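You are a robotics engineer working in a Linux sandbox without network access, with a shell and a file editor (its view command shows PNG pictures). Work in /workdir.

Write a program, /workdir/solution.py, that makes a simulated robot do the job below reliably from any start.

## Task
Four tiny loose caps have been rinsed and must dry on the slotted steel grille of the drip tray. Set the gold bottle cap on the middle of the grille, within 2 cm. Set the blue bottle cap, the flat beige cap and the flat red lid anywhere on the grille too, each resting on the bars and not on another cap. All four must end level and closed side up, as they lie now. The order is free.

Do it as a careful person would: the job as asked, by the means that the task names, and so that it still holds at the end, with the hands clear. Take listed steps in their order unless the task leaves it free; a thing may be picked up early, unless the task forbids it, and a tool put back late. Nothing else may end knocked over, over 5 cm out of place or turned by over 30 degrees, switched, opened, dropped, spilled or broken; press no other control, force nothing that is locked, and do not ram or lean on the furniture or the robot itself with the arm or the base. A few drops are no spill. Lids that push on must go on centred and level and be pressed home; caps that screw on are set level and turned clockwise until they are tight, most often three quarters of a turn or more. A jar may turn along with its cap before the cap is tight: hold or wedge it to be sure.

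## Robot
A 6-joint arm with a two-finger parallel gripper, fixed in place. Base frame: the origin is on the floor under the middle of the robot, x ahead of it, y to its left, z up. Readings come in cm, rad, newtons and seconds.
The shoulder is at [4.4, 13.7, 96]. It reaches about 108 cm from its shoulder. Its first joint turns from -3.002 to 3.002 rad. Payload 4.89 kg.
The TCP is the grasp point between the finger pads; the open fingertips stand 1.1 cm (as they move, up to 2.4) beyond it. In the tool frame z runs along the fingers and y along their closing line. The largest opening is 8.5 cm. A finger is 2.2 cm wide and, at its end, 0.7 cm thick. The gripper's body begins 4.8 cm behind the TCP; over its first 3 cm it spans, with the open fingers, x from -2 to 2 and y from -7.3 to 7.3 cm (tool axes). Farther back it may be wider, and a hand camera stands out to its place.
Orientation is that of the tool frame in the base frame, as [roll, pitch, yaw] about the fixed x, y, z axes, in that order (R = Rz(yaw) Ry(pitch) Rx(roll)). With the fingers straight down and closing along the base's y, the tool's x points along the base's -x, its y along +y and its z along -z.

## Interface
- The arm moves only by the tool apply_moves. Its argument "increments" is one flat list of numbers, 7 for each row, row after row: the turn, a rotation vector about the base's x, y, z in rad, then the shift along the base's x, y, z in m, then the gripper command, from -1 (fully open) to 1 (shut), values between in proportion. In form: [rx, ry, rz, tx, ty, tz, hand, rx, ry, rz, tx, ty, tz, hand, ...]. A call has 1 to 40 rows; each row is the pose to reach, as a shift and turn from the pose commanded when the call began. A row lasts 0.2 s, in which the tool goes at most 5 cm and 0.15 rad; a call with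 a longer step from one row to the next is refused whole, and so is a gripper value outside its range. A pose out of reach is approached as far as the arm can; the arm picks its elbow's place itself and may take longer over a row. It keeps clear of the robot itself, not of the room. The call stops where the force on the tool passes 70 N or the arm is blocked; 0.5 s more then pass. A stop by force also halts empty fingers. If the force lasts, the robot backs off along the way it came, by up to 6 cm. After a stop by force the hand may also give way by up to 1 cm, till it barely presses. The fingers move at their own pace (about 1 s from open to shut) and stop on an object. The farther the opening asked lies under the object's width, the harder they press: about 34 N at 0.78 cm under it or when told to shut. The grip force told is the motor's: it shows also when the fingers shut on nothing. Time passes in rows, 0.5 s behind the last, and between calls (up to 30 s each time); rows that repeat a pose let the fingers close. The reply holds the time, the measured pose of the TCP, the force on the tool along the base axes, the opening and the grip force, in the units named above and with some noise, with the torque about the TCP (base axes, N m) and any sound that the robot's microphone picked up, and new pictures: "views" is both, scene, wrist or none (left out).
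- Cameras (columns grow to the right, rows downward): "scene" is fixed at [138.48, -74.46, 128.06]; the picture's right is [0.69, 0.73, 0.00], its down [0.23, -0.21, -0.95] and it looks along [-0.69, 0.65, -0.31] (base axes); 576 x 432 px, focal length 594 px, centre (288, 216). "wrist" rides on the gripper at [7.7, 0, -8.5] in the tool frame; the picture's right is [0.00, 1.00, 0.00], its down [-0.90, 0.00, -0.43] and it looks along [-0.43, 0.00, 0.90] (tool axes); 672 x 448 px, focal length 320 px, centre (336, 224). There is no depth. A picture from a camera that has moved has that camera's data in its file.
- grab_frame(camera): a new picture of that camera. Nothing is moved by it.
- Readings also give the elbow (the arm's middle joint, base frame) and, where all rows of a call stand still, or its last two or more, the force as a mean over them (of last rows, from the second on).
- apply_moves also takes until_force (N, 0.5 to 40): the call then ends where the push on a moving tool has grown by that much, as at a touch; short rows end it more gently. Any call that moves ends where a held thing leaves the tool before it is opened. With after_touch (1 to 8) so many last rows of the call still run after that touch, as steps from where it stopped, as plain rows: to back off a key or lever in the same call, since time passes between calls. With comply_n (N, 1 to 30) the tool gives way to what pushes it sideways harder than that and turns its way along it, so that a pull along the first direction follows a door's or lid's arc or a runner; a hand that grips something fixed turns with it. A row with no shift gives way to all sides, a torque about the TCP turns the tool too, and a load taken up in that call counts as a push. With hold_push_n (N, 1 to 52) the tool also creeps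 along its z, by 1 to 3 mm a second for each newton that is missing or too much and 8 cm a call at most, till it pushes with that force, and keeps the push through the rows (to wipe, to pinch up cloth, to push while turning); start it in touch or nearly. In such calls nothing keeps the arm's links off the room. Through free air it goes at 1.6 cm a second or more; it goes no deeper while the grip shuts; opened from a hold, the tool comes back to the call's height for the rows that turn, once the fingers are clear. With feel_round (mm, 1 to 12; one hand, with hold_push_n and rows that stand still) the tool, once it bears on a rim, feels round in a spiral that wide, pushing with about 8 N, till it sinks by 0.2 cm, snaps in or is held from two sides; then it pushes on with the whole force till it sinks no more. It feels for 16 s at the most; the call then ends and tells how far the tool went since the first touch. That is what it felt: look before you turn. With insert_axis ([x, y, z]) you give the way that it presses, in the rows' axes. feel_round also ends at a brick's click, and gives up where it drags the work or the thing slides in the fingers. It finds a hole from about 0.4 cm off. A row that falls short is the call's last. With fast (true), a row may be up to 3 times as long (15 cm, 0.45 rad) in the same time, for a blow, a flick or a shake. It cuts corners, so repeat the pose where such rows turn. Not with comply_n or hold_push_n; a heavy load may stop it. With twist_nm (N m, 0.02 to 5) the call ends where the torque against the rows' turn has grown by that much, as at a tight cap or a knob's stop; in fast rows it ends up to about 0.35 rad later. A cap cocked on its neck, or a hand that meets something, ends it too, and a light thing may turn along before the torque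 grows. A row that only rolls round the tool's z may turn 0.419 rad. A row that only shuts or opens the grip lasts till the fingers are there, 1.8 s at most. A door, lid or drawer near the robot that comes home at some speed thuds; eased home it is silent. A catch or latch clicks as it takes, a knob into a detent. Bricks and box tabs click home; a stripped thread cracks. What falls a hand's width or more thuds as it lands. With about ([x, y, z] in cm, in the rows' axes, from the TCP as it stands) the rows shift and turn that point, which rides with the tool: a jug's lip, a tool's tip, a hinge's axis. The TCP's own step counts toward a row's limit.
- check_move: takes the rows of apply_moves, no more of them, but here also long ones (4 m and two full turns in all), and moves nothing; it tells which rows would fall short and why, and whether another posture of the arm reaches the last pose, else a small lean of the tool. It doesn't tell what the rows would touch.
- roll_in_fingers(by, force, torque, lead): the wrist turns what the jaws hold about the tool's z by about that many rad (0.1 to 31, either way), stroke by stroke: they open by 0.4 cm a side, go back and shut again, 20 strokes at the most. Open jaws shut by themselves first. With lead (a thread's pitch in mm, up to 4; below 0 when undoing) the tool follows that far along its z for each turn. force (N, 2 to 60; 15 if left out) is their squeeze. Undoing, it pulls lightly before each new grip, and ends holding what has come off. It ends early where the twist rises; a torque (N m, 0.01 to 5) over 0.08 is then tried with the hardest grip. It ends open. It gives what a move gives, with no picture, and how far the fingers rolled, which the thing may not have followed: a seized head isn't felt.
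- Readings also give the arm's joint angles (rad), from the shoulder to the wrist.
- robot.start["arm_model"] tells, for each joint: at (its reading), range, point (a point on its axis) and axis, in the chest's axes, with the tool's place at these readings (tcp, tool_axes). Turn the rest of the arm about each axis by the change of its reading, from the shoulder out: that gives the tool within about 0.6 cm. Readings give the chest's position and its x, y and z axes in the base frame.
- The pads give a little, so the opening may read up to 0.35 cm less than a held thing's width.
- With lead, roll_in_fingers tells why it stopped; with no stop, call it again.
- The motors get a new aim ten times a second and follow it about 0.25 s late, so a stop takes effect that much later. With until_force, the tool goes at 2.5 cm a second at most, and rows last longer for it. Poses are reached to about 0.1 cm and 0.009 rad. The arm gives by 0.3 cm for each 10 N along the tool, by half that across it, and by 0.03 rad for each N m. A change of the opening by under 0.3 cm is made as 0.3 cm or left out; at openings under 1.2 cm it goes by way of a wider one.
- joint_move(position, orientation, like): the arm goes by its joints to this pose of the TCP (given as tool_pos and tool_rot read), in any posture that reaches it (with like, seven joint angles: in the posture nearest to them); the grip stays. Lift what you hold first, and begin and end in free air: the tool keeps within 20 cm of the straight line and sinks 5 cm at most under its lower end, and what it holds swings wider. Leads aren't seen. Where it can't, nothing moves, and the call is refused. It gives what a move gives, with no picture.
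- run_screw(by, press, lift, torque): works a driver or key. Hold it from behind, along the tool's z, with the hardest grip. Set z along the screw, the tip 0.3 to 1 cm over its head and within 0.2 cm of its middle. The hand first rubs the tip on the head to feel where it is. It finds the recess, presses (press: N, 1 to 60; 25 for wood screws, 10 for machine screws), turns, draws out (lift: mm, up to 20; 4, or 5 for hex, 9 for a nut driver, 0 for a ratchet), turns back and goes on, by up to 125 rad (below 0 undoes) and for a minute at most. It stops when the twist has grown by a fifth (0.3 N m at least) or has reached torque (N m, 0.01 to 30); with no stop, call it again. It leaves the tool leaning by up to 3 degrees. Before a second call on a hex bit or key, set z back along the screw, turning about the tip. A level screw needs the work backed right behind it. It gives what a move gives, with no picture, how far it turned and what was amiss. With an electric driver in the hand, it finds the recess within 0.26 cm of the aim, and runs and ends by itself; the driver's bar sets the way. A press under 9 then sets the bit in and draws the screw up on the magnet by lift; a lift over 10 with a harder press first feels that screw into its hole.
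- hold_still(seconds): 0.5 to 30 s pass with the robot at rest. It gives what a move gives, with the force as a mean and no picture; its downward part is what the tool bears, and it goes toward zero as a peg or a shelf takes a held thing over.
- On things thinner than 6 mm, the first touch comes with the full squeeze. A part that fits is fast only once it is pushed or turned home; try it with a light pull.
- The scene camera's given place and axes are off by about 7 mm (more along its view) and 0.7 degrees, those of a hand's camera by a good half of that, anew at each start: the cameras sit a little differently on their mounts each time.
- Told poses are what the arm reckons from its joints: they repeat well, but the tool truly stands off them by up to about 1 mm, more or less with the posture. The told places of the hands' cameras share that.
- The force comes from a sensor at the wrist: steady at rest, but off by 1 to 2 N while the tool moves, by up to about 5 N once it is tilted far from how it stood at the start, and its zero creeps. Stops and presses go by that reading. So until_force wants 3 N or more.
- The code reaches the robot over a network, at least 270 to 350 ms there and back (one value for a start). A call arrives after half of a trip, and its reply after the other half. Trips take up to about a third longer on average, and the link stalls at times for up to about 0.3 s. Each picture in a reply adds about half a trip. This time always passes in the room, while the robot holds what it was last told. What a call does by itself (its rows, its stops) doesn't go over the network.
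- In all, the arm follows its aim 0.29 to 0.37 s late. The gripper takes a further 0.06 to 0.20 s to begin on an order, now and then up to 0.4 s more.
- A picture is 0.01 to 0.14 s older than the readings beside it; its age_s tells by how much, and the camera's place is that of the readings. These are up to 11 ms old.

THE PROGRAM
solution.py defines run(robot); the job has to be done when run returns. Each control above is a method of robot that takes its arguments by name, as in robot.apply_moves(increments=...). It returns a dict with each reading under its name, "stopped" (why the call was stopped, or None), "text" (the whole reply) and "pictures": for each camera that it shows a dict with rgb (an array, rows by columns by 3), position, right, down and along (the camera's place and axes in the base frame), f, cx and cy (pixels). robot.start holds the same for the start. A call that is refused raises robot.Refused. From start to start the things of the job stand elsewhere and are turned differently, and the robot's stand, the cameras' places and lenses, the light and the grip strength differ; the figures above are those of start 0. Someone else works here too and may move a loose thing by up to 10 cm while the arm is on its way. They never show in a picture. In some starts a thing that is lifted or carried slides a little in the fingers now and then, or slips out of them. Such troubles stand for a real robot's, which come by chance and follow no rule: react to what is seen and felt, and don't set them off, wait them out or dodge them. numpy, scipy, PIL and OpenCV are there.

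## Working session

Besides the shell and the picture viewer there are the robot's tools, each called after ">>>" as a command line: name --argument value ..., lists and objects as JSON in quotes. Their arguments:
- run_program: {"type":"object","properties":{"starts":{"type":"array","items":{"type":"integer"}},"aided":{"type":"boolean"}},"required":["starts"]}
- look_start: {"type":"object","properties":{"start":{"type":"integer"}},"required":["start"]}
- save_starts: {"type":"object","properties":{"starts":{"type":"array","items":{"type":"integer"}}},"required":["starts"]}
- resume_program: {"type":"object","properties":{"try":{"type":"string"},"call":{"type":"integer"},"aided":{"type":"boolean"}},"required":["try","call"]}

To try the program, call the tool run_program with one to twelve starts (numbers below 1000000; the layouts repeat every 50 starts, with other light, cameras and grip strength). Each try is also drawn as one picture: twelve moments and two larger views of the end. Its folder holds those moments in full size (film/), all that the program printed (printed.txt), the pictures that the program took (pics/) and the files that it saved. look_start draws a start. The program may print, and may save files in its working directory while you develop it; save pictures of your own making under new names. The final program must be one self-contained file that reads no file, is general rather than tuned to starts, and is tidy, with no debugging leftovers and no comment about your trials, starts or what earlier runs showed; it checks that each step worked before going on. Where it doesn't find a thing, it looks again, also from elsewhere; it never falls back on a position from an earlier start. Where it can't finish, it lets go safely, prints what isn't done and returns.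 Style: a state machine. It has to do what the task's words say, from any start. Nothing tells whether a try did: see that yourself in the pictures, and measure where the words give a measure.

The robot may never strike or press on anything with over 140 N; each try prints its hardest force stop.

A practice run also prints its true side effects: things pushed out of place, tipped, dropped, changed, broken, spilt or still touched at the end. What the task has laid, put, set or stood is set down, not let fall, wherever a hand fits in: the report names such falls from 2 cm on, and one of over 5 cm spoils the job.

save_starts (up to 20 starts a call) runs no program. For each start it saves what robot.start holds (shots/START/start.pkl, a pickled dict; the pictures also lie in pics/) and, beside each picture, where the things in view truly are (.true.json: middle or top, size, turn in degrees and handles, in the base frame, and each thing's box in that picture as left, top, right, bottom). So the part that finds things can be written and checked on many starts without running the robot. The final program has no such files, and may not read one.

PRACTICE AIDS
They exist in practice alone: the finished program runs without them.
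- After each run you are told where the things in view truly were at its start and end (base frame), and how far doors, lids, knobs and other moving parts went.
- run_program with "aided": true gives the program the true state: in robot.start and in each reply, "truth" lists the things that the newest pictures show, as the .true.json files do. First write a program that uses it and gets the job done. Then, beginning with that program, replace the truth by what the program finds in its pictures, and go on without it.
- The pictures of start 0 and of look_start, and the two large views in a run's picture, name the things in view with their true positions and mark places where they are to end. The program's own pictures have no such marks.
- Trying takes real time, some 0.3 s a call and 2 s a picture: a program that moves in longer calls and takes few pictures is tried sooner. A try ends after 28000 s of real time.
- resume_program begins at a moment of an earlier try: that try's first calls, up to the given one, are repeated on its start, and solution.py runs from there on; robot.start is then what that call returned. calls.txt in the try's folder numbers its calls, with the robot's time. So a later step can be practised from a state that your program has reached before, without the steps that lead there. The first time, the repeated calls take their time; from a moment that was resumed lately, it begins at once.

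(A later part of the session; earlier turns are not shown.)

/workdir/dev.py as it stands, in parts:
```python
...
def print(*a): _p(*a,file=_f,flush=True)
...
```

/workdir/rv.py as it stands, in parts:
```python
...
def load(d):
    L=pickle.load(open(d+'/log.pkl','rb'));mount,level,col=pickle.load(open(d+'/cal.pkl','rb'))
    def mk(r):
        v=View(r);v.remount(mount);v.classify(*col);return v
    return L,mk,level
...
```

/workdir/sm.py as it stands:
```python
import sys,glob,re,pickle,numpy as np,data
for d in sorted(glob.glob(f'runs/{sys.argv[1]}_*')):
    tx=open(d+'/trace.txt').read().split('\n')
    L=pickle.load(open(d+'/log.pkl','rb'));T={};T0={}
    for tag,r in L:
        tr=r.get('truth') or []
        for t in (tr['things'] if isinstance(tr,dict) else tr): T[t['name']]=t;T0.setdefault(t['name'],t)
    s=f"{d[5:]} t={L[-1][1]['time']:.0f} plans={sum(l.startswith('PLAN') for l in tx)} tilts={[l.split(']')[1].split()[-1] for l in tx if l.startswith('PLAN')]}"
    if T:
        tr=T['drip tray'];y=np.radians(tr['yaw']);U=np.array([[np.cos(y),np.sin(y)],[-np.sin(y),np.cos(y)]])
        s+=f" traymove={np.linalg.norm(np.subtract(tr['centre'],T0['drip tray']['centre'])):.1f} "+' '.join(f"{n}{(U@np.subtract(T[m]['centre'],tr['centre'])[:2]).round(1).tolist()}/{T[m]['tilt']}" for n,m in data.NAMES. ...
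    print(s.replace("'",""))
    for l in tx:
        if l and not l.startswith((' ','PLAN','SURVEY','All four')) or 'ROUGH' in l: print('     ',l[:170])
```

>>> run_program --starts '[2,21,0,1,3,4,6,8,9,11]' --aided true

```text
start 2: the program ran to its end; ended at 272 s after 94 calls; force stops 0; side effects: none; picture: runs/012_start2/film.png
truly, at the start (base frame, cm): olive oil bottle cap middle [66.0, 12.0, 94.1], turned -90.0 degrees; drip tray middle [99.2, -24.2, 94.8], turned -3.0 degrees; seasoned salt jar cap middle [66.0, -27.0, 93.6], turned -90.0 degrees; white wine vinegar bottle cap middle [66.0, -14.0, 94.0], turned -90.0 degrees; curry powder jar lid middle [66.0, -1.0, 93.7], turned -90.0 degrees; ramekin middle [92.0, -40.0, 95.3], turned -90.0 degrees
truly, at the end (base frame, cm): olive oil bottle cap middle [99.3, -24.5, 97.8], turned -115.0 degrees; drip tray middle [99.2, -24.2, 94.8], turned -3.0 degrees; seasoned salt jar cap middle [88.4, -24.1, 97.3], turned -82.0 degrees; white wine vinegar bottle cap middle [93.6, -28.2, 97.7], turned -94.0 degrees; curry powder jar lid middle [94.1, -20.3, 97.4], turned -108.0 degrees

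start 21: the program ran to its end; ended at 401 s after 134 calls; force stops 0; side effects: none; picture: runs/012_start21/film.png
truly, at the start (base frame, cm): olive oil bottle cap middle [66.0, 7.0, 94.1], turned -90.0 degrees; drip tray middle [102.9, -12.8, 94.8], turned 52.0 degrees; seasoned salt jar cap middle [66.0, -32.0, 93.6], turned -90.0 degrees; white wine vinegar bottle cap middle [66.0, -19.0, 94.0], turned -90.0 degrees; curry powder jar lid middle [66.0, -6.0, 93.7], turned -90.0 degrees
truly, at the end (base frame, cm): olive oil bottle cap middle [103.2, -12.9, 97.8], turned -106.0 degrees; drip tray middle [102.9, -12.8, 94.8], turned 52.0 degrees; seasoned salt jar cap middle [93.2, -19.3, 97.3], turned -82.0 degrees; white wine vinegar bottle cap middle [104.5, -4.8, 97.7], turned -75.0 degrees; curry powder jar lid middle [99.5, -24.1, 97.4], turned -99.0 degrees
truly, parts that move: kitchen scale tare button slides from 0 (shut) to 2 (open) mm: -0 at the start, -0 to -0 on the way, -0 at the end; towel drawer slides from 0 (shut) to 380 (open) mm: 0 at the start, 0 to 0 on the way, 0 at the end

start 0: the program ran to its end; ended at 276 s after 94 calls; force stops 0; side effects: none; picture: runs/012_start0/film.png
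truly, at the start (base frame, cm): olive oil bottle cap middle [71.0, 7.0, 94.1], turned -90.0 degrees; drip tray middle [101.2, -13.6, 94.8], turned 59.0 degrees; seasoned salt jar cap middle [71.0, -32.0, 93.6], turned -90.0 degrees; white wine vinegar bottle cap middle [71.0, -19.0, 94.0], turned -90.0 degrees; curry powder jar lid middle [71.0, -6.0, 93.7], turned -90.0 degrees; seasoned salt jar middle [78.3, 20.3, 96.5], turned 10.0 degrees
truly, at the end (base frame, cm): olive oil bottle cap middle [100.9, -13.5, 97.8], turned -103.0 degrees; drip tray middle [101.2, -13.6, 94.8], turned 59.0 degrees; seasoned salt jar cap middle [91.8, -20.6, 97.3], turned -78.0 degrees; white wine vinegar bottle cap middle [104.8, -7.0, 97.7], turned -77.0 degrees; curry powder jar lid middle [98.6, -24.8, 97.4], turned -100.0 degrees; seasoned salt jar middle [78.3, 20.3, 96.5], turned 10.0 degrees

start 1: the program ran to its end; ended at 265 s after 94 calls; force stops 0; side effects: none; picture: runs/012_start1/film.png
truly, at the start (base frame, cm): olive oil bottle cap middle [71.0, 17.0, 94.1], turned -90.0 degrees; drip tray middle [92.6, 1.3, 94.8], turned 144.0 degrees; seasoned salt jar cap middle [71.0, -22.0, 93.6], turned -90.0 degrees; white wine vinegar bottle cap middle [71.0, -9.0, 94.0], turned -90.0 degrees; curry powder jar lid middle [71.0, 4.0, 93.7], turned -90.0 degrees
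truly, at the end (base frame, cm): olive oil bottle cap middle [92.8, 1.2, 97.8], turned -103.0 degrees; drip tray middle [92.6, 1.3, 94.8], turned 144.0 degrees; seasoned salt jar cap middle [84.6, 2.3, 97.3], turned -69.0 degrees; white wine vinegar bottle cap middle [100.1, -4.4, 97.7], turned -84.0 degrees; curry powder jar lid middle [89.3, 8.8, 97.4], turned -89.0 degrees

start 3: the program ran to its end; ended at 275 s after 94 calls; force stops 0; side effects: none; picture: runs/012_start3/film.png
truly, at the start (base frame, cm): olive oil bottle cap middle [66.0, 17.0, 94.1], turned -90.0 degrees; drip tray middle [95.1, -7.7, 94.8], turned -115.0 degrees; seasoned salt jar cap middle [66.0, -22.0, 93.6], turned -90.0 degrees; white wine vinegar bottle cap middle [66.0, -9.0, 94.0], turned -90.0 degrees; curry powder jar lid middle [66.0, 4.0, 93.7], turned -90.0 degrees
truly, at the end (base frame, cm): olive oil bottle cap middle [94.8, -7.6, 97.8], turned -111.0 degrees; drip tray middle [95.1, -7.7, 94.8], turned -115.0 degrees; seasoned salt jar cap middle [86.8, -15.8, 97.3], turned -81.0 degrees; white wine vinegar bottle cap middle [98.5, -1.2, 97.7], turned -82.0 degrees; curry powder jar lid middle [94.2, -19.4, 97.4], turned -107.0 degrees

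start 4: the program ran to its end; ended at 274 s after 94 calls; force stops 0; side effects: none; picture: runs/012_start4/film.png
truly, at the start (base frame, cm): olive oil bottle cap middle [66.0, 12.0, 94.1], turned -90.0 degrees; drip tray middle [91.0, -17.0, 94.8], turned 73.0 degrees; seasoned salt jar cap middle [66.0, -27.0, 93.6], turned -90.0 degrees; white wine vinegar bottle cap middle [66.0, -14.0, 94.0], turned -90.0 degrees; curry powder jar lid middle [66.0, -1.0, 93.7], turned -90.0 degrees
truly, at the end (base frame, cm): olive oil bottle cap middle [90.5, -17.1, 97.8], turned -112.0 degrees; drip tray middle [91.0, -17.0, 94.8], turned 73.0 degrees; seasoned salt jar cap middle [83.7, -26.6, 97.3], turned -85.0 degrees; white wine vinegar bottle cap middle [91.4, -28.8, 97.7], turned -95.0 degrees; curry powder jar lid middle [92.7, -10.0, 97.4], turned -95.0 degrees; seasoned salt jar middle [80.0, 23.2, 96.5], turned -28.0 degrees

start 6: the program ran to its end; ended at 333 s after 113 calls; force stops 0; side effects: none; picture: runs/012_start6/film.png
truly, at the start (base frame, cm): olive oil bottle cap middle [66.0, 12.0, 94.1], turned -90.0 degrees; drip tray middle [90.6, -14.4, 94.8], turned -177.0 degrees; seasoned salt jar cap middle [66.0, -27.0, 93.6], turned -90.0 degrees; white wine vinegar bottle cap middle [66.0, -14.0, 94.0], turned -90.0 degrees; curry powder jar lid middle [66.0, -1.0, 93.7], turned -90.0 degrees
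truly, at the end (base frame, cm): olive oil bottle cap middle [90.9, -14.8, 97.8], turned -154.0 degrees; drip tray middle [90.6, -14.4, 94.8], turned -177.0 degrees; seasoned salt jar cap middle [79.8, -11.2, 97.3], turned -75.0 degrees; white wine vinegar bottle cap middle [98.3, -14.3, 97.7], turned -85.0 degrees; curry powder jar lid middle [80.1, -19.0, 97.4], turned -104.0 degrees

start 8: the program ran to its end; ended at 275 s after 93 calls; force stops 0; side effects: none; picture: runs/012_start8/film.png
truly, at the start (base frame, cm): olive oil bottle cap middle [66.0, 12.0, 94.1], turned -90.0 degrees; drip tray middle [87.9, -16.6, 94.8], turned 26.0 degrees; seasoned salt jar cap middle [66.0, -27.0, 93.6], turned -90.0 degrees; white wine vinegar bottle cap middle [66.0, -14.0, 94.0], turned -90.0 degrees; curry powder jar lid middle [66.0, -1.0, 93.7], turned -90.0 degrees; seasoned salt jar middle [78.0, 21.7, 96.5], turned 164.0 degrees
truly, at the end (base frame, cm): olive oil bottle cap middle [87.8, -16.8, 97.8], turned -112.0 degrees; drip tray middle [87.9, -16.6, 94.8], turned 26.0 degrees; seasoned salt jar cap middle [76.5, -17.7, 97.3], turned -80.0 degrees; white wine vinegar bottle cap middle [94.7, -13.5, 97.7], turned -85.0 degrees; curry powder jar lid middle [79.9, -25.0, 97.4], turned -113.0 degrees; seasoned salt jar middle [78.0, 21.7, 96.5], turned 164.0 degrees

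start 9: the program ran to its end; ended at 277 s after 94 calls; force stops 0; side effects: none; picture: runs/012_start9/film.png
truly, at the start (base frame, cm): olive oil bottle cap middle [71.0, 12.0, 94.1], turned -90.0 degrees; drip tray middle [94.3, -18.1, 94.8], turned -22.0 degrees; seasoned salt jar cap middle [71.0, -27.0, 93.6], turned -90.0 degrees; white wine vinegar bottle cap middle [71.0, -14.0, 94.0], turned -90.0 degrees; curry powder jar lid middle [71.0, -1.0, 93.7], turned -90.0 degrees
truly, at the end (base frame, cm): olive oil bottle cap middle [94.5, -18.2, 97.8], turned -112.0 degrees; drip tray middle [94.3, -18.1, 94.8], turned -22.0 degrees; seasoned salt jar cap middle [86.1, -19.0, 97.3], turned -81.0 degrees; white wine vinegar bottle cap middle [102.9, -21.7, 97.7], turned -90.0 degrees; curry powder jar lid middle [89.2, -11.6, 97.4], turned -97.0 degrees

start 11: the program ran to its end; ended at 273 s after 94 calls; force stops 0; side effects: none; picture: runs/012_start11/film.png
truly, at the start (base frame, cm): olive oil bottle cap middle [66.0, 17.0, 94.1], turned -90.0 degrees; drip tray middle [91.7, 0.6, 94.8], turned -167.0 degrees; seasoned salt jar cap middle [66.0, -22.0, 93.6], turned -90.0 degrees; white wine vinegar bottle cap middle [66.0, -9.0, 94.0], turned -90.0 degrees; curry powder jar lid middle [66.0, 4.0, 93.7], turned -90.0 degrees
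truly, at the end (base frame, cm): olive oil bottle cap middle [91.9, 0.8, 97.8], turned -106.0 degrees; drip tray middle [91.7, 0.6, 94.8], turned -167.0 degrees; seasoned salt jar cap middle [80.3, 1.9, 97.3], turned -68.0 degrees; white wine vinegar bottle cap middle [99.1, 2.4, 97.7], turned -80.0 degrees; curry powder jar lid middle [82.3, -5.9, 97.4], turned -98.0 degrees; curry powder jar middle [88.8, 19.8, 98.5], turned 64.0 degrees
```

```bash
cd /workdir && python sm.py 012; grep -n "MOVED\|Trouble\|slid\|ROUGH\|PLAN\|SURVEY" runs/012_start6/trace.txt runs/012_start21/trace.txt | cut -c1-260
```

```text
012_start0 t=276 plans=4 tilts=[25., 30., 25., 20.] traymove=0.0 gold[-0.1, 0.3]/0 blue[7.5, 0.3]/0 red[-10.9, -3.5]/0 beige[-10.8, 4.5]/0
012_start1 t=265 plans=4 tilts=[20., 20., 20., 20.] traymove=0.0 gold[-0.2, -0.0]/0 blue[-9.4, 0.2]/0 red[7.1, -4.1]/0 beige[7.1, 3.9]/0
012_start11 t=272 plans=4 tilts=[20., 20., 20., 20.] traymove=0.0 gold[-0.2, -0.1]/0 blue[-7.6, -0.1]/0 red[10.6, 4.2]/0 beige[10.8, -3.8]/0
012_start2 t=272 plans=4 tilts=[25., 20., 20., 20.] traymove=0.0 gold[0.1, -0.3]/0 blue[-5.4, -4.3]/0 red[-5.3, 3.6]/0 beige[-10.8, -0.5]/0
012_start21 t=401 plans=6 tilts=[30., 30., 30., 25., 20., 20.] traymove=0.0 gold[0.1, -0.3]/0 blue[7.3, 3.7]/0 red[-11.0, -4.3]/0 beige[-11.1, 3.6]/0
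      Trouble in carry: a move ended early (stopped in row 13: the held thing left the tool; the commanded pose is now the measured one).
         ROUGH gold 0.0036
         ROUGH gold 0.0059
      Trouble in carry: a move ended early (stopped in row 7: the held thing left the tool; the commanded pose is now the measured one).
         ROUGH beige 0.0049
         ROUGH beige 0.0041
012_start3 t=274 plans=4 tilts=[20., 20., 20., 20.] traymove=0.0 gold[0.0, -0.3]/0 blue[-7.3, 0.3]/0 red[11.0, 4.1]/0 beige[10.8, -4.1]/0
012_start4 t=274 plans=4 tilts=[20., 20., 20., 20.] traymove=0.0 gold[-0.2, 0.4]/0 blue[-11.2, -3.8]/0 red[7.2, 0.4]/0 beige[-11.3, 4.2]/0
012_start6 t=333 plans=5 tilts=[20., 20., 20., 20., 20.] traymove=0.0 gold[-0.3, 0.4]/0 blue[-7.7, 0.3]/0 red[10.7, 4.0]/0 beige[10.6, -3.8]/0
      Trouble in carry: a move ended early (stopped in row 17: the held thing left the tool; the commanded pose is now the measured one).
         ROUGH gold 0.0039
         ROUGH gold 0.0052
012_start8 t=275 plans=4 tilts=[20., 20., 20., 20.] traymove=0.0 gold[-0.2, -0.1]/0 blue[7.5, -0.2]/0 red[-10.9, -4.0]/0 beige[-10.7, 4.0]/0
012_start9 t=277 plans=4 tilts=[20., 30., 20., 20.] traymove=0.0 gold[0.2, -0.0]/0 blue[9.3, -0.1]/0 red[-7.2, 4.1]/0 beige[-7.3, -3.9]/0
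runs/012_start6/trace.txt:11:SURVEY 92.92 tray [ 90.67 -14.72] 3 0.46 [('beige', [66.0, -27.0, 92.9], None, 0.86), ('blue', [65.9, -14.0, 92.9], None, 0.86), ('red', [66.0, -1.0, 92.9], None, 0.85), ('gold', [66.0, 12.0, 92.9], None, 0.79)]
runs/012_start6/trace.txt:12:PLAN gold [65.9 12.  95.9] [19. 20.] [ 90.5 -14.7  99.6] [-2. 20.] 0.0
runs/012_start6/trace.txt:21:Trouble in carry: a move ended early (stopped in row 17: the held thing left the tool; the commanded pose is now the measured one).
runs/012_start6/trace.txt:34:SURVEY 92.92 tray [ 90.99 -14.78] 3 0.44 [('red', [66.1, -1.0, 92.9], None, 0.87), ('beige', [66.0, -27.0, 92.9], None, 0.86), ('blue', [65.9, -14.0, 92.9], None, 0.86), ('gold', [83.0, -2.2, 92.9], None, 0.79)]
runs/012_start6/trace.txt:37:   ROUGH gold 0.0039
runs/012_start6/trace.txt:38:   ROUGH gold 0.0052
runs/012_start6/trace.txt:39:PLAN gold [82.9 -2.4 95.9] [56. 20.] [ 90.8 -14.8  99.6] [-2. 20.] 0.0
runs/012_start6/trace.txt:50:   MOVED olive oil bottle cap [90.9, -14.8, 99.3] [90.9, -14.8, 98.3] 0
runs/012_start6/trace.txt:52:   MOVED olive oil bottle cap [90.9, -14.8, 98.3] [90.9, -14.8, 97.8] 0
runs/012_start6/trace.txt:65:SURVEY 92.92 tray [ 91.02 -14.63] 2 0.46 [('red', [66.1, -1.0, 92.9], None, 0.87), ('beige', [66.0, -27.0, 92.9], None, 0.87), ('blue', [65.9, -14.0, 92.9], None, 0.86), ('gold', [90.9, -14.7, 96.6], None, 0.74)]
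runs/012_start6/trace.txt:66:PLAN blue [ 65.8 -14.   95.9] [-5. 20.] [ 98.2 -14.3  99.6] [-1. 20.] 0.1
runs/012_start6/trace.txt:79:   MOVED white wine vinegar bottle cap [98.3, -14.3, 99.2] [98.4, -14.3, 98.3] 0
runs/012_start6/trace.txt:81:   MOVED white wine vinegar bottle cap [98.4, -14.3, 98.3] [98.3, -14.3, 97.7] 0
runs/012_start6/trace.txt:94:SURVEY 92.92 tray [ 90.96 -14.65] 2 0.46 [('beige', [66.0, -27.0, 92.9], None, 0.87), ('red', [66.1, -1.0, 92.9], None, 0.86), ('blue', [98.3, -14.2, 96.6], None, 0.78), ('gold', [90.9, -14.8, 96.6], None, 0.75)]
runs/012_start6/trace.txt:95:PLAN red [66.  -1.  95.8] [ 7. 20.] [ 80.  -19.1  99.5] [-6. 20.] 0.1
runs/012_start6/trace.txt:108:   MOVED curry powder jar lid [80.1, -19.1, 99.0] [80.1, -19.1, 98.0] 1
runs/012_start6/trace.txt:110:   MOVED curry powder jar lid [80.1, -19.1, 98.0] [80.1, -19.0, 97.4] 0
runs/012_start6/trace.txt:123:SURVEY 92.92 tray [ 90.95 -14.76] 2 0.45 [('beige', [66.0, -27.0, 92.9], None, 0.86), ('blue', [98.3, -14.3, 96.6], None, 0.77), ('gold', [90.9, -14.8, 96.6], None, 0.76), ('red', [80.1, -19.0, 96.6], None, 0.73)]
runs/012_start6/trace.txt:124:PLAN beige [ 65.9 -26.9  95.8] [-16.  20.] [ 79.7 -11.2  99.5] [-1. 20.] 0.0
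runs/012_start6/trace.txt:137:   MOVED seasoned salt jar cap [79.8, -11.1, 98.9] [79.8, -11.2, 97.9] 0
runs/012_start6/trace.txt:139:   MOVED seasoned salt jar cap [79.8, -11.2, 97.9] [79.8, -11.2, 97.4] 0
runs/012_start6/trace.txt:152:SURVEY 92.92 tray [ 90.91 -14.66] 3 0.45 [('blue', [98.3, -14.3, 96.6], None, 0.78), ('beige', [79.8, -11.1, 96.6], None, 0.76), ('gold', [90.9, -14.7, 96.6], None, 0.75), ('red', [80.1, -19.0, 96.6], None, 0.74)]
runs/012_start21/trace.txt:11:SURVEY 92.88 tray [103.25 -12.95] 52 0.55 [('red', [66.1, -6.1, 92.9], None, 0.87), ('beige', [66.0, -32.0, 92.9], None, 0.87), ('blue', [66.0, -19.1, 92.9], None, 0.86), ('gold', [66.1, 6.9, 92.9], None, 0.71)]
runs/012_start21/trace.txt:12:PLAN gold [65.6  6.8 95.8] [15. 30.] [102.8 -12.9  99.5] [ 0. 30.] 0.0
runs/012_start21/trace.txt:21:Trouble in carry: a move ended early (stopped in row 13: the held thing left the tool; the commanded pose is now the measured one).
runs/012_start21/trace.txt:34:SURVEY 92.88 tray [103.21 -12.93] 52 0.53 [('beige', [66.1, -32.0, 92.9], None, 0.87), ('red', [66.1, -6.0, 92.9], None, 0.87), ('blue', [66.0, -19.1, 92.9], None, 0.86), ('gold', [79.3, -0.8, 92.9], None, 0.76)]
runs/012_start21/trace.txt:37:   ROUGH gold 0.0036
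runs/012_start21/trace.txt:38:   ROUGH gold 0.0059
runs/012_start21/trace.txt:39:PLAN gold [78.8 -0.9 95.8] [ 7. 30.] [102.8 -12.9  99.5] [ 0. 30.] 0.0
runs/012_start21/trace.txt:52:   MOVED olive oil bottle cap [103.1, -13.0, 99.2] [103.2, -12.9, 98.5] 0
runs/012_start21/trace.txt:54:   MOVED olive oil bottle cap [103.2, -12.9, 98.5] [103.2, -12.9, 97.8] 0
runs/012_start21/trace.txt:67:SURVEY 92.88 tray [103.19 -12.95] 52 0.52 [('red', [66.1, -6.1, 92.9], None, 0.87), ('beige', [66.1, -32.0, 92.9], None, 0.87), ('blue', [66.0, -19.1, 92.9], None, 0.87), ('gold', [103.2, -12.9, 96.6], None, 0.6)]
runs/012_start21/trace.txt:68:PLAN blue [ 65.5 -19.   95.8] [-10.  30.] [104.1  -4.7  99.5] [ 5. 30.] 0.2
runs/012_start21/trace.txt:81:   MOVED white wine vinegar bottle cap [104.6, -4.7, 99.2] [104.5, -4.7, 98.4] 1
runs/012_start21/trace.txt:83:   MOVED white wine vinegar bottle cap [104.5, -4.7, 98.4] [104.5, -4.8, 97.7] 0
runs/012_start21/trace.txt:96:SURVEY 92.88 tray [103.17 -12.96] 52 0.53 [('beige', [66.1, -32.0, 92.9], None, 0.87), ('red', [66.1, -6.1, 92.9], None, 0.86), ('blue', [104.5, -4.8, 96.6], None, 0.79), ('gold', [103.3, -12.9, 96.6], None, 0.63)]
runs/012_start21/trace.txt:97:PLAN red [65.8 -6.1 95.7] [ 2. 25.] [ 99.4 -24.1  99.4] [-6. 25.] 0.2
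runs/012_start21/trace.txt:110:   MOVED curry powder jar lid [99.5, -24.1, 98.9] [99.5, -24.1, 98.1] 0
runs/012_start21/trace.txt:112:   MOVED curry powder jar lid [99.5, -24.1, 98.1] [99.5, -24.1, 97.4] 0
runs/012_start21/trace.txt:125:SURVEY 92.88 tray [103.16 -13.02] 52 0.53 [('beige', [66.1, -32.0, 92.9], None, 0.87), ('blue', [104.6, -4.8, 96.6], None, 0.78), ('red', [99.6, -24.1, 96.6], None, 0.73), ('gold', [103.3, -12.9, 96.6], None, 0.62)]
runs/012_start21/trace.txt:126:PLAN beige [ 65.9 -32.   95.8] [-20.  20.] [ 93.1 -19.3  99.5] [-4. 20.] 0.1
runs/012_start21/trace.txt:135:Trouble in carry: a move ended early (stopped in row 7: the held thing left the tool; the commanded pose is now the measured one).
runs/012_start21/trace.txt:148:SURVEY 92.88 tray [103.19 -12.97] 52 0.53 [('beige', [69.8, -28.9, 92.9], None, 0.88), ('blue', [104.6, -4.8, 96.6], None, 0.77), ('red', [99.6, -24.1, 96.6], None, 0.75), ('gold', [103.3, -12.9, 96.6], None, 0.63)]
runs/012_start21/trace.txt:151:   ROUGH beige 0.0049
runs/012_start21/trace.txt:152:   ROUGH beige 0.0041
runs/012_start21/trace.txt:153:PLAN beige [ 69.6 -28.9  95.8] [-16.  20.] [ 93.2 -19.2  99.5] [-4. 20.] 0.1
runs/012_start21/trace.txt:166:   MOVED seasoned salt jar cap [93.2, -19.3, 98.9] [93.2, -19.3, 98.0] 0
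runs/012_start21/trace.txt:168:   MOVED seasoned salt jar cap [93.2, -19.3, 98.0] [93.2, -19.3, 97.4] 0
runs/012_start21/trace.txt:181:SURVEY 92.88 tray [103.14 -13.02] 52 0.52 [('beige', [93.3, -19.3, 96.6], None, 0.81), ('blue', [104.6, -4.8, 96.6], None, 0.76), ('red', [99.6, -24.1, 96.6], None, 0.75), ('gold', [103.2, -12.9, 96.6], None, 0.62)]
```

View /workdir/runs/012_start6/film.png

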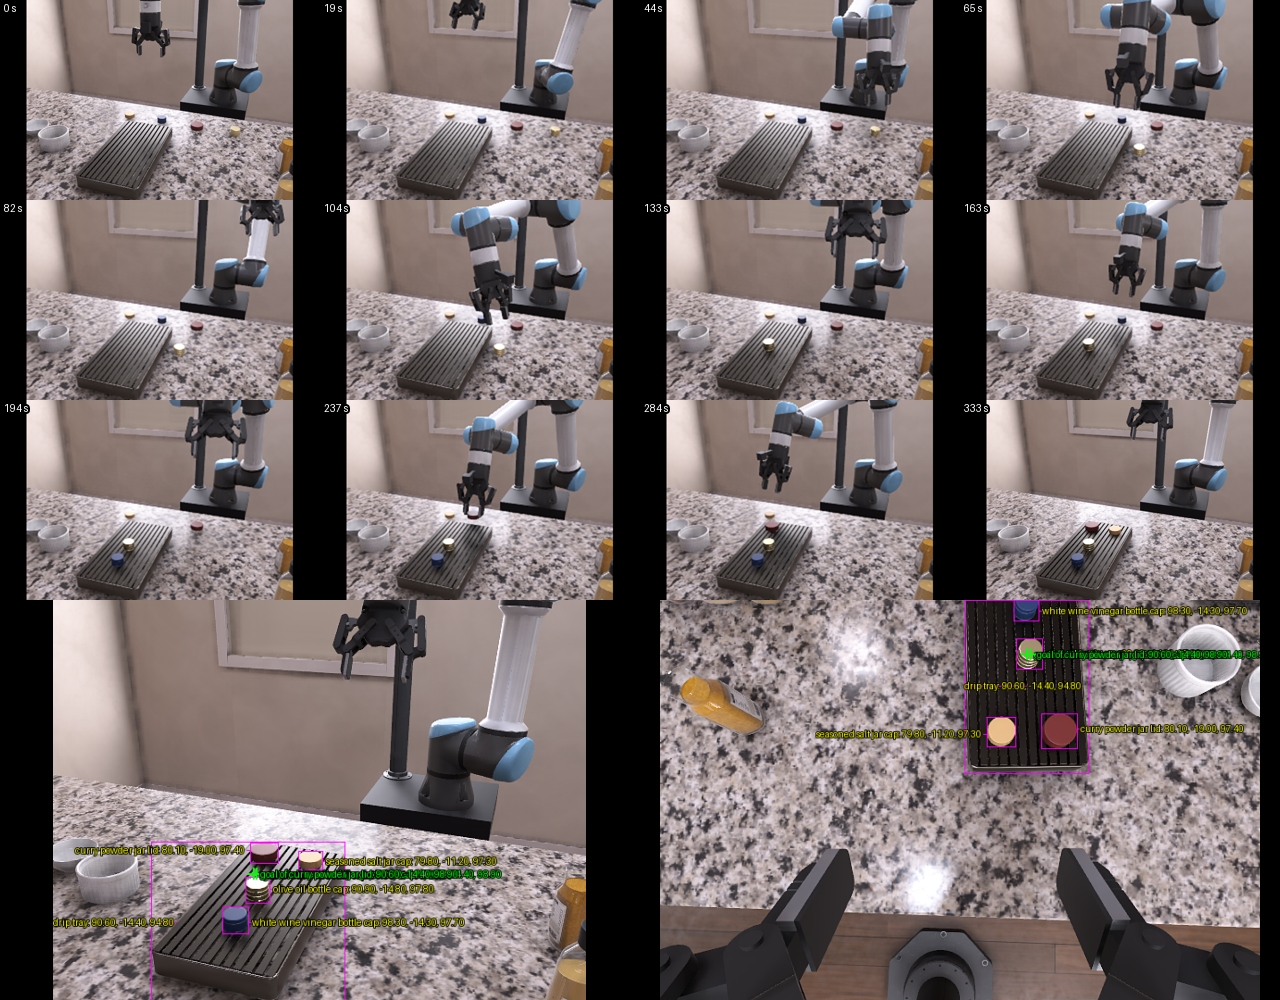

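>>> run_program --starts '[12,13,14,15,17,18,22,23,25,26,27,29]' --aided true

```text
start 12: the program ran to its end; ended at 400 s after 135 calls; force stops 0; side effects: none; picture: runs/013_start12/film.png
truly, at the start (base frame, cm): olive oil bottle cap middle [66.0, 17.0, 94.1], turned -90.0 degrees; drip tray middle [107.4, -8.3, 94.8], turned 47.0 degrees; seasoned salt jar cap middle [66.0, -22.0, 93.6], turned -90.0 degrees; white wine vinegar bottle cap middle [66.0, -9.0, 94.0], turned -90.0 degrees; curry powder jar lid middle [66.0, 4.0, 93.7], turned -90.0 degrees
truly, at the end (base frame, cm): olive oil bottle cap middle [107.6, -8.4, 97.8], turned -111.0 degrees; drip tray middle [107.4, -8.3, 94.8], turned 47.0 degrees; seasoned salt jar cap middle [97.0, -13.9, 97.3], turned -79.0 degrees; white wine vinegar bottle cap middle [109.0, -0.2, 97.7], turned -44.0 degrees; curry powder jar lid middle [102.9, -19.3, 97.4], turned -106.0 degrees

start 13: the program ran to its end; ended at 279 s after 94 calls; force stops 0; side effects: none; picture: runs/013_start13/film.png
truly, at the start (base frame, cm): olive oil bottle cap middle [66.0, 12.0, 94.1], turned -90.0 degrees; drip tray middle [94.5, -18.9, 94.8], turned -27.0 degrees; seasoned salt jar cap middle [66.0, -27.0, 93.6], turned -90.0 degrees; white wine vinegar bottle cap middle [66.0, -14.0, 94.0], turned -90.0 degrees; curry powder jar lid middle [66.0, -1.0, 93.7], turned -90.0 degrees
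truly, at the end (base frame, cm): olive oil bottle cap middle [94.5, -19.0, 97.8], turned -114.0 degrees; drip tray middle [94.5, -18.9, 94.8], turned -27.0 degrees; seasoned salt jar cap middle [86.3, -19.4, 97.3], turned -80.0 degrees; white wine vinegar bottle cap middle [102.8, -23.3, 97.7], turned -90.0 degrees; curry powder jar lid middle [89.9, -12.2, 97.4], turned -98.0 degrees; curry powder jar middle [83.4, 23.1, 98.5], turned -126.0 degrees

start 14: the program ran to its end; ended at 281 s after 94 calls; force stops 0; side effects: none; picture: runs/013_start14/film.png
truly, at the start (base frame, cm): olive oil bottle cap middle [71.0, 7.0, 94.1], turned -90.0 degrees; drip tray middle [102.3, -8.6, 94.8], turned -127.0 degrees; seasoned salt jar cap middle [71.0, -32.0, 93.6], turned -90.0 degrees; white wine vinegar bottle cap middle [71.0, -19.0, 94.0], turned -90.0 degrees; curry powder jar lid middle [71.0, -6.0, 93.7], turned -90.0 degrees
truly, at the end (base frame, cm): olive oil bottle cap middle [102.6, -8.4, 97.8], turned -100.0 degrees; drip tray middle [102.3, -8.6, 94.8], turned -127.0 degrees; seasoned salt jar cap middle [92.8, -14.7, 97.3], turned -74.0 degrees; white wine vinegar bottle cap middle [107.0, -2.5, 97.7], turned -74.0 degrees; curry powder jar lid middle [99.1, -19.6, 97.4], turned -97.0 degrees; seasoned salt jar middle [81.7, 21.0, 96.5], turned -77.0 degrees
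truly, parts that move: grinder head turns from 0 (shut) to 360 (open) degrees: -0 at the start, -0 to -0 on the way, -0 at the end

start 15: the program ran to its end; ended at 281 s after 94 calls; force stops 0; side effects: none; picture: runs/013_start15/film.png
truly, at the start (base frame, cm): olive oil bottle cap middle [71.0, 12.0, 94.1], turned -90.0 degrees; drip tray middle [103.4, -13.6, 94.8], turned -20.0 degrees; seasoned salt jar cap middle [71.0, -27.0, 93.6], turned -90.0 degrees; white wine vinegar bottle cap middle [71.0, -14.0, 94.0], turned -90.0 degrees; curry powder jar lid middle [71.0, -1.0, 93.7], turned -90.0 degrees
truly, at the end (base frame, cm): olive oil bottle cap middle [103.4, -13.8, 97.8], turned -105.0 degrees; drip tray middle [103.4, -13.6, 94.8], turned -20.0 degrees; seasoned salt jar cap middle [93.0, -9.9, 97.3], turned -76.0 degrees; white wine vinegar bottle cap middle [99.8, -8.0, 97.7], turned -82.0 degrees; curry powder jar lid middle [97.0, -15.7, 97.4], turned -99.0 degrees

start 17: the program ran to its end; ended at 279 s after 94 calls; force stops 0; side effects: none; picture: runs/013_start17/film.png
truly, at the start (base frame, cm): olive oil bottle cap middle [71.0, 17.0, 94.1], turned -90.0 degrees; drip tray middle [105.5, 1.8, 94.8], turned 102.0 degrees; seasoned salt jar cap middle [71.0, -22.0, 93.6], turned -90.0 degrees; white wine vinegar bottle cap middle [71.0, -9.0, 94.0], turned -90.0 degrees; curry powder jar lid middle [71.0, 4.0, 93.7], turned -90.0 degrees
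truly, at the end (base frame, cm): olive oil bottle cap middle [105.4, 2.1, 97.8], turned -103.0 degrees; drip tray middle [105.5, 1.8, 94.8], turned 102.0 degrees; seasoned salt jar cap middle [99.5, 11.5, 97.3], turned -64.0 degrees; white wine vinegar bottle cap middle [108.2, 9.5, 97.7], turned -77.0 degrees; curry powder jar lid middle [107.2, -5.6, 97.4], turned -97.0 degrees; curry powder jar middle [87.2, 17.5, 98.5], turned 66.0 degrees
truly, parts that move: grinder head turns from 0 (shut) to 360 (open) degrees: -0 at the start, -0 to -0 on the way, -0 at the end

start 18: the program ran to its end; ended at 280 s after 94 calls; force stops 0; side effects: none; picture: runs/013_start18/film.png
truly, at the start (base frame, cm): olive oil bottle cap middle [71.0, 17.0, 94.1], turned -90.0 degrees; drip tray middle [97.5, -5.7, 94.8], turned -87.0 degrees; seasoned salt jar cap middle [71.0, -22.0, 93.6], turned -90.0 degrees; white wine vinegar bottle cap middle [71.0, -9.0, 94.0], turned -90.0 degrees; curry powder jar lid middle [71.0, 4.0, 93.7], turned -90.0 degrees
truly, at the end (base frame, cm): olive oil bottle cap middle [97.6, -5.5, 97.8], turned -108.0 degrees; drip tray middle [97.5, -5.7, 94.8], turned -87.0 degrees; seasoned salt jar cap middle [93.4, 1.4, 97.3], turned -69.0 degrees; white wine vinegar bottle cap middle [101.3, 1.7, 97.7], turned -95.0 degrees; curry powder jar lid middle [98.2, -16.6, 97.4], turned -105.0 degrees
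truly, parts that move: kitchen scale tare button slides from 0 (shut) to 2 (open) mm: -0 at the start, -0 to -0 on the way, -0 at the end

start 22: the program ran to its end; ended at 288 s after 94 calls; force stops 0; side effects: none; picture: runs/013_start22/film.png
truly, at the start (base frame, cm): olive oil bottle cap middle [71.0, 12.0, 94.1], turned -90.0 degrees; drip tray middle [104.8, -4.9, 94.8], turned 2.0 degrees; seasoned salt jar cap middle [71.0, -27.0, 93.6], turned -90.0 degrees; white wine vinegar bottle cap middle [71.0, -14.0, 94.0], turned -90.0 degrees; curry powder jar lid middle [71.0, -1.0, 93.7], turned -90.0 degrees
truly, at the end (base frame, cm): olive oil bottle cap middle [105.2, -5.0, 97.8], turned -103.0 degrees; drip tray middle [104.8, -4.9, 94.8], turned 2.0 degrees; seasoned salt jar cap middle [94.1, -5.4, 97.3], turned -71.0 degrees; white wine vinegar bottle cap middle [99.7, -9.3, 97.7], turned -83.0 degrees; curry powder jar lid middle [99.4, -1.1, 97.4], turned -90.0 degrees

start 23: the program ran to its end; ended at 292 s after 94 calls; force stops 0; side effects: none; picture: runs/013_start23/film.png
truly, at the start (base frame, cm): olive oil bottle cap middle [66.0, 12.0, 94.1], turned -90.0 degrees; drip tray middle [100.6, -17.7, 94.8], turned 8.0 degrees; seasoned salt jar cap middle [66.0, -27.0, 93.6], turned -90.0 degrees; white wine vinegar bottle cap middle [66.0, -14.0, 94.0], turned -90.0 degrees; curry powder jar lid middle [66.0, -1.0, 93.7], turned -90.0 degrees
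truly, at the end (base frame, cm): olive oil bottle cap middle [100.8, -17.6, 97.8], turned -111.0 degrees; drip tray middle [100.6, -17.7, 94.8], turned 8.0 degrees; seasoned salt jar cap middle [89.2, -15.3, 97.3], turned -79.0 degrees; white wine vinegar bottle cap middle [106.1, -13.3, 97.7], turned -84.0 degrees; curry powder jar lid middle [90.5, -23.2, 97.4], turned -105.0 degrees

start 25: the program ran to its end; ended at 291 s after 94 calls; force stops 0; side effects: none; picture: runs/013_start25/film.png
truly, at the start (base frame, cm): olive oil bottle cap middle [66.0, 7.0, 94.1], turned -90.0 degrees; drip tray middle [101.3, -19.5, 94.8], turned 144.0 degrees; seasoned salt jar cap middle [66.0, -32.0, 93.6], turned -90.0 degrees; white wine vinegar bottle cap middle [66.0, -19.0, 94.0], turned -90.0 degrees; curry powder jar lid middle [66.0, -6.0, 93.7], turned -90.0 degrees; seasoned salt jar middle [83.9, 25.3, 96.5], turned -21.0 degrees
truly, at the end (base frame, cm): olive oil bottle cap middle [101.1, -19.4, 97.8], turned -108.0 degrees; drip tray middle [101.3, -19.5, 94.8], turned 144.0 degrees; seasoned salt jar cap middle [92.0, -13.0, 97.3], turned -74.0 degrees; white wine vinegar bottle cap middle [99.0, -12.7, 97.7], turned -79.0 degrees; curry powder jar lid middle [94.3, -19.1, 97.4], turned -97.0 degrees

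start 26: the program ran to its end; ended at 285 s after 94 calls; force stops 0; side effects: none; picture: runs/013_start26/film.png
truly, at the start (base frame, cm): olive oil bottle cap middle [66.0, 7.0, 94.1], turned -90.0 degrees; drip tray middle [91.8, -17.1, 94.8], turned -51.0 degrees; seasoned salt jar cap middle [66.0, -32.0, 93.6], turned -90.0 degrees; white wine vinegar bottle cap middle [66.0, -19.0, 94.0], turned -90.0 degrees; curry powder jar lid middle [66.0, -6.0, 93.7], turned -90.0 degrees
truly, at the end (base frame, cm): olive oil bottle cap middle [91.9, -17.2, 97.8], turned -108.0 degrees; drip tray middle [91.8, -17.1, 94.8], turned -51.0 degrees; seasoned salt jar cap middle [84.4, -14.1, 97.3], turned -73.0 degrees; white wine vinegar bottle cap middle [96.8, -22.8, 97.7], turned -85.0 degrees; curry powder jar lid middle [90.4, -9.0, 97.4], turned -91.0 degrees

start 27: the program ran to its end; ended at 289 s after 94 calls; force stops 0; side effects: none; picture: runs/013_start27/film.png
truly, at the start (base frame, cm): olive oil bottle cap middle [66.0, 17.0, 94.1], turned -90.0 degrees; drip tray middle [104.3, -7.3, 94.8], turned -39.0 degrees; seasoned salt jar cap middle [66.0, -22.0, 93.6], turned -90.0 degrees; white wine vinegar bottle cap middle [66.0, -9.0, 94.0], turned -90.0 degrees; curry powder jar lid middle [66.0, 4.0, 93.7], turned -90.0 degrees
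truly, at the end (base frame, cm): olive oil bottle cap middle [104.2, -7.5, 97.8], turned -100.0 degrees; drip tray middle [104.3, -7.3, 94.8], turned -39.0 degrees; seasoned salt jar cap middle [96.2, -5.9, 97.3], turned -73.0 degrees; white wine vinegar bottle cap middle [106.2, -14.0, 97.7], turned -89.0 degrees; curry powder jar lid middle [99.9, 1.5, 97.4], turned -94.0 degrees

start 29: the program ran to its end; ended at 290 s after 94 calls; force stops 0; side effects: none; picture: runs/013_start29/film.png
truly, at the start (base frame, cm): olive oil bottle cap middle [61.0, 7.0, 94.1], turned -90.0 degrees; drip tray middle [97.0, -12.8, 94.8], turned -9.0 degrees; seasoned salt jar cap middle [61.0, -32.0, 93.6], turned -90.0 degrees; white wine vinegar bottle cap middle [61.0, -19.0, 94.0], turned -90.0 degrees; curry powder jar lid middle [61.0, -6.0, 93.7], turned -90.0 degrees; seasoned salt jar middle [80.1, 23.2, 96.5], turned 150.0 degrees
truly, at the end (base frame, cm): olive oil bottle cap middle [97.3, -13.0, 97.8], turned -105.0 degrees; drip tray middle [97.0, -12.8, 94.8], turned -9.0 degrees; seasoned salt jar cap middle [89.5, -16.0, 97.3], turned -71.0 degrees; white wine vinegar bottle cap middle [104.5, -14.2, 97.7], turned -78.0 degrees; curry powder jar lid middle [90.6, -8.0, 97.4], turned -89.0 degrees; seasoned salt jar middle [80.1, 23.2, 96.5], turned 150.0 degrees
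truly, parts that move: grinder head turns from 0 (shut) to 360 (open) degrees: -0 at the start, -0 to -0 on the way, -0 at the end
```

```bash
cd /workdir && python sm.py 013; grep -n "Trouble\|slid\|PLAN" runs/013_start12/trace.txt | cut -c1-200; cat runs/012_start6/printed.txt | head; ls runs/012_start6
```

```text
013_start12 t=400 plans=6 tilts=[40., 35., 40., 30., 20., 20.] traymove=0.0 gold[0.1, -0.2]/0 blue[7.0, 4.4]/0 red[-11.1, -4.2]/0 beige[-11.2, 3.8]/0
      The gold cap has slid by 0.7 cm in the fingers.
      Trouble in carry: a move ended early (stopped in row 14: the held thing left the tool; the commanded pose is now the measured one).
         ROUGH blue 0.0054
         ROUGH blue 0.0067
      Trouble in carry: a move ended early (stopped in row 7: the held thing left the tool; the commanded pose is now the measured one).
         ROUGH beige 0.0032
         ROUGH beige 0.0029
013_start13 t=279 plans=4 tilts=[20., 30., 20., 20.] traymove=0.0 gold[0.0, -0.1]/0 blue[9.4, -0.2]/0 red[-7.1, 3.9]/0 beige[-7.1, -4.2]/0
013_start14 t=280 plans=4 tilts=[25., 35., 25., 20.] traymove=0.0 gold[-0.3, 0.1]/0 blue[-7.7, 0.1]/0 red[10.7, 4.1]/0 beige[10.6, -3.9]/0
013_start15 t=281 plans=4 tilts=[30., 20., 20., 20.] traymove=0.0 gold[0.1, -0.2]/0 blue[-5.3, 4.0]/0 red[-5.3, -4.2]/0 beige[-11.0, -0.1]/0
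013_start17 t=278 plans=4 tilts=[30., 40., 35., 20.] traymove=0.0 gold[0.3, 0.0]/0 blue[7.0, -4.2]/0 red[-7.6, -0.1]/0 beige[10.7, 3.9]/0
013_start18 t=280 plans=4 tilts=[20., 25., 20., 20.] traymove=0.0 gold[-0.2, 0.1]/0 blue[-7.2, 4.2]/0 red[10.9, 0.1]/0 beige[-7.3, -3.7]/0
013_start22 t=288 plans=4 tilts=[30., 20., 20., 20.] traymove=0.0 gold[0.4, -0.1]/0 blue[-5.3, -4.2]/0 red[-5.3, 4.0]/0 beige[-10.7, -0.1]/0
013_start23 t=292 plans=4 tilts=[25., 35., 20., 20.] traymove=0.0 gold[0.2, 0.1]/0 blue[6.1, 3.6]/0 red[-10.8, -4.0]/0 beige[-11.0, 4.0]/0
013_start25 t=291 plans=4 tilts=[25., 20., 20., 20.] traymove=0.0 gold[0.2, 0.0]/0 blue[5.9, -4.1]/0 red[5.9, 3.8]/0 beige[11.3, 0.2]/0
013_start26 t=285 plans=4 tilts=[20., 20., 20., 20.] traymove=0.0 gold[0.1, 0.0]/0 blue[7.6, 0.3]/0 red[-7.2, 4.0]/0 beige[-7.0, -3.9]/0
013_start27 t=289 plans=4 tilts=[30., 35., 20., 20.] traymove=0.0 gold[0.0, -0.2]/0 blue[5.7, -4.0]/0 red[-9.0, 4.1]/0 beige[-7.2, -4.0]/0
013_start29 t=290 plans=4 tilts=[20., 30., 20., 20.] traymove=0.0 gold[0.3, -0.2]/0 blue[7.6, -0.2]/0 red[-7.1, 3.7]/0 beige[-6.9, -4.3]/0
12:PLAN gold [65.3 16.7 95.9] [24. 40.] [106.9  -8.4  99.6] [ 3. 40.] 0.0
22:The gold cap has slid by 0.7 cm in the fingers.
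43:PLAN blue [65.3 -9.  95.9] [-1. 35.] [105.7 -15.   99.6] [-0. 35.] 0.3
52:Trouble in carry: a move ended early (stopped in row 14: the held thing left the tool; the commanded pose is now the measured one).
70:PLAN blue [79.9 -8.4 95.9] [ 2. 40.] [108.5  -0.2  99.6] [ 8. 40.] 0.3
99:PLAN red [65.7  4.  95.8] [12. 30.] [102.5 -19.2  99.5] [-3. 30.] 0.2
127:PLAN beige [ 65.9 -21.9  95.9] [-12.  20.] [ 96.9 -13.9  99.6] [-1. 20.] 0.1
136:Trouble in carry: a move ended early (stopped in row 7: the held thing left the tool; the commanded pose is now the measured one).
154:PLAN beige [ 69.3 -20.7  95.9] [-10.  20.] [ 96.9 -13.9  99.6] [-1. 20.] 0.1
cal.pkl
calls.txt
film
film.png
log.pkl
pics
printed.txt
solution.py
trace.txt
```

```bash
cd /workdir && cat flip_test.py; cat rv.py; grep -l "MOVED" runs/01[0-3]_*/trace.txt | wc -l; for f in runs/01[023]_*/trace.txt; do awk -v f=$f '/^ +[0-9]+ /{tag=$2} /MOVED/{if(tag!="set_down")print f,tag,$0}' $f; done | cut -c1-160 | head -30; sed -n 13,30p runs/013_start12/trace.txt | cut -c1-170
```

```text
def _main(j):
    c0=Job.choose;st={'n':0}
    def choose(self):
        if st['n']==0: self.inverted=dict(self.upright);self.upright={}
        st['n']+=1
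        return c0(self)
    choose.__name__='choose';Job.choose=choose
    global MAX_SURVEYS;MAX_SURVEYS=34
    j.run()
import pickle,numpy as np,glob,data
from sol import *
cv2.setNumThreads(1)
def load(d):
    L=pickle.load(open(d+'/log.pkl','rb'));mount,level,col=pickle.load(open(d+'/cal.pkl','rb'))
    def mk(r):
        v=View(r);v.remount(mount);v.classify(*col);return v
    return L,mk,level
def surveys(L):
    out=[];cur=[]
    for i,(tag,r) in enumerate(L):
        if tag=='survey': cur.append(i)
        elif cur: out.append(cur);cur=[]
    return out+([cur] if cur else [])
def truth(L,upto):
    T={}
    for tag,r in L[:upto+1]:
        tr=r.get('truth') or []
        for t in (tr['things'] if isinstance(tr,dict) else tr): T[t['name']]=t
    return T
def scene(L,mk,level,idx):
    V=[mk(L[i][1]) for i in idx];bare=bare_worktop(V,level);tray=find_tray(V,bare,level)
    return V,bare,Scene(V,bare,tray)
def draw(S,T,bare):
    z=S.surface(at_height(GRID[::2,::2],0),0,None)-S.level
    im=cv2.applyColorMap(np.uint8(np.clip(z*12,0,255)),cv2.COLORMAP_TURBO)[...,::-1].copy()
    for n,t in T.items():
        if n.endswith('jar') or n in('ramekin',): cv2.circle(im,(int((t['centre'][1]+66)*2),int((t['centre'][0]-30)*2)),int(t['size'][0]),(255,255,255),1)
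    b=np.repeat(np.uint8(bare.sum(0)[::2,::2,None]*30),3,2)
    return np.ascontiguousarray(np.vstack([b,im])[::-1,::-1])
32
      11 approach 45.0 [62.7, 15.51, 104.86] F [0.4, -1.8, 0.1] w 5.31 0.1  
      12 approach 47.4 [64.05, 16.21, 99.79] F [-0.1, -1.3, -0.1] w 5.31 0.0  
      13 grasp 50.6 [65.28, 16.77, 95.93] F [0.1, -1.2, -0.1] w 5.31 0.0  
      14 grasp 53.6 [65.29, 16.75, 95.91] F [0.3, -1.4, 0.2] w 3.31 19.2  
   shift [-0.11  0.    0.08]
      15 grasp 55.1 [65.28, 16.76, 97.47] F [0.4, -1.6, -0.1] w 3.31 19.5  
   shift [-0.11  0.    0.06]
      16 carry 60.9 [98.0, -3.04, 101.06] F [0.3, -1.2, -0.5] w 3.31 19.0  
   shift [-0.52  0.    0.64]
The gold cap has slid by 0.7 cm in the fingers.
      17 carry 63.5 [106.9, -8.44, 101.72] F [0.4, -0.5, -0.6] w 3.31 19.4  
   shift [-0.52  0.    0.59]
      18 set_down 65.5 [106.88, -8.44, 100.84] F [0.2, -1.1, -0.1] w 3.31 19.3  
   MOVED olive oil bottle cap [107.7, -8.5, 99.9] [107.6, -8.4, 99.0] 0
      19 set_down 69.6 [106.9, -8.37, 99.67] F [1.2, -0.6, 1.0] w 3.31 19.0  
   MOVED olive oil bottle cap [107.6, -8.4, 99.0] [107.7, -8.4, 97.8] 0
      20 set_down 71.1 [106.89, -8.39, 99.66] F [1.4, -0.6, 1.0] w 3.31 19.4 stopped in row 4: the force on the tool changed by as much as was aske 
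      21 retreat 73.3 [106.89, -8.39, 99.66] F [0.6, -0.8, -0.4] w 4.55 0.1  
```

```bash
cd /workdir && cat > t7.py <<'E'
import sys,glob,pickle,numpy as np,data
from scipy.spatial.transform import Rotation as R
for d in sorted(sum([glob.glob(f'runs/{a}_*') for a in sys.argv[1:]],[])):
    L=pickle.load(open(d+'/log.pkl','rb'));ref=None
    for i,(tag,r) in enumerate(L):
        if tag not in('grasp','carry','set_down') or r['grasp_force']<5: ref=None;continue
        tr=r.get('truth') or [];tr=tr['things'] if isinstance(tr,dict) else tr
        c=[t for t in tr if t['name'] in data.NAMES.values() and np.linalg.norm(np.subtract(t['centre'],r['tool_pos']))<4]
        if not c: continue
        v=np.subtract(c[0]['centre'],r['tool_pos'])@R.from_euler('xyz',r['tool_rot']).as_matrix()
        if ref is None: ref=v
        elif np.linalg.norm(v-ref)>.22 or c[0]['tilt']>3: print(d[5:],i,tag,c[0]['name'][:8],(v-ref).round(2),c[0]['tilt'],r['gripper_width'])
E
python t7.py 009 010 012 013
```

```text
012_start8 60 set_down curry po [-0.19 -0.05  0.31] 3 4.36
012_start8 61 set_down curry po [-0.18 -0.03  0.33] 3 4.36
013_start12 59 carry white wi [-0.16 -0.   -0.29] 1 3.16
013_start12 60 set_down white wi [-0.14 -0.03 -0.34] 1 3.16
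013_start12 61 set_down white wi [-0.12 -0.02 -0.26] 1 3.16
013_start12 80 carry curry po [-0.07  0.05  0.09] 4 4.35
013_start12 81 set_down curry po [-0.04  0.05  0.13] 4 4.35
013_start12 82 set_down curry po [-0.04  0.08  0.04] 4 4.35
013_start15 80 carry seasoned [-0.03 -0.01  0.01] 4 3.71
013_start15 81 set_down seasoned [-0.   -0.03 -0.04] 4 3.71
013_start15 82 set_down seasoned [-0.   -0.03 -0.02] 4 3.71
013_start18 37 carry white wi [-0.05 -0.02 -0.22] 0 3.2
013_start18 38 carry white wi [-0.08 -0.04 -0.24] 1 3.2
013_start27 17 carry olive oi [ 0.01 -0.03 -0.34] 2 3.26
013_start27 18 set_down olive oi [ 0.06 -0.03 -0.44] 2 3.26
013_start27 19 set_down olive oi [ 0.06  0.01 -0.41] 2 3.26
```

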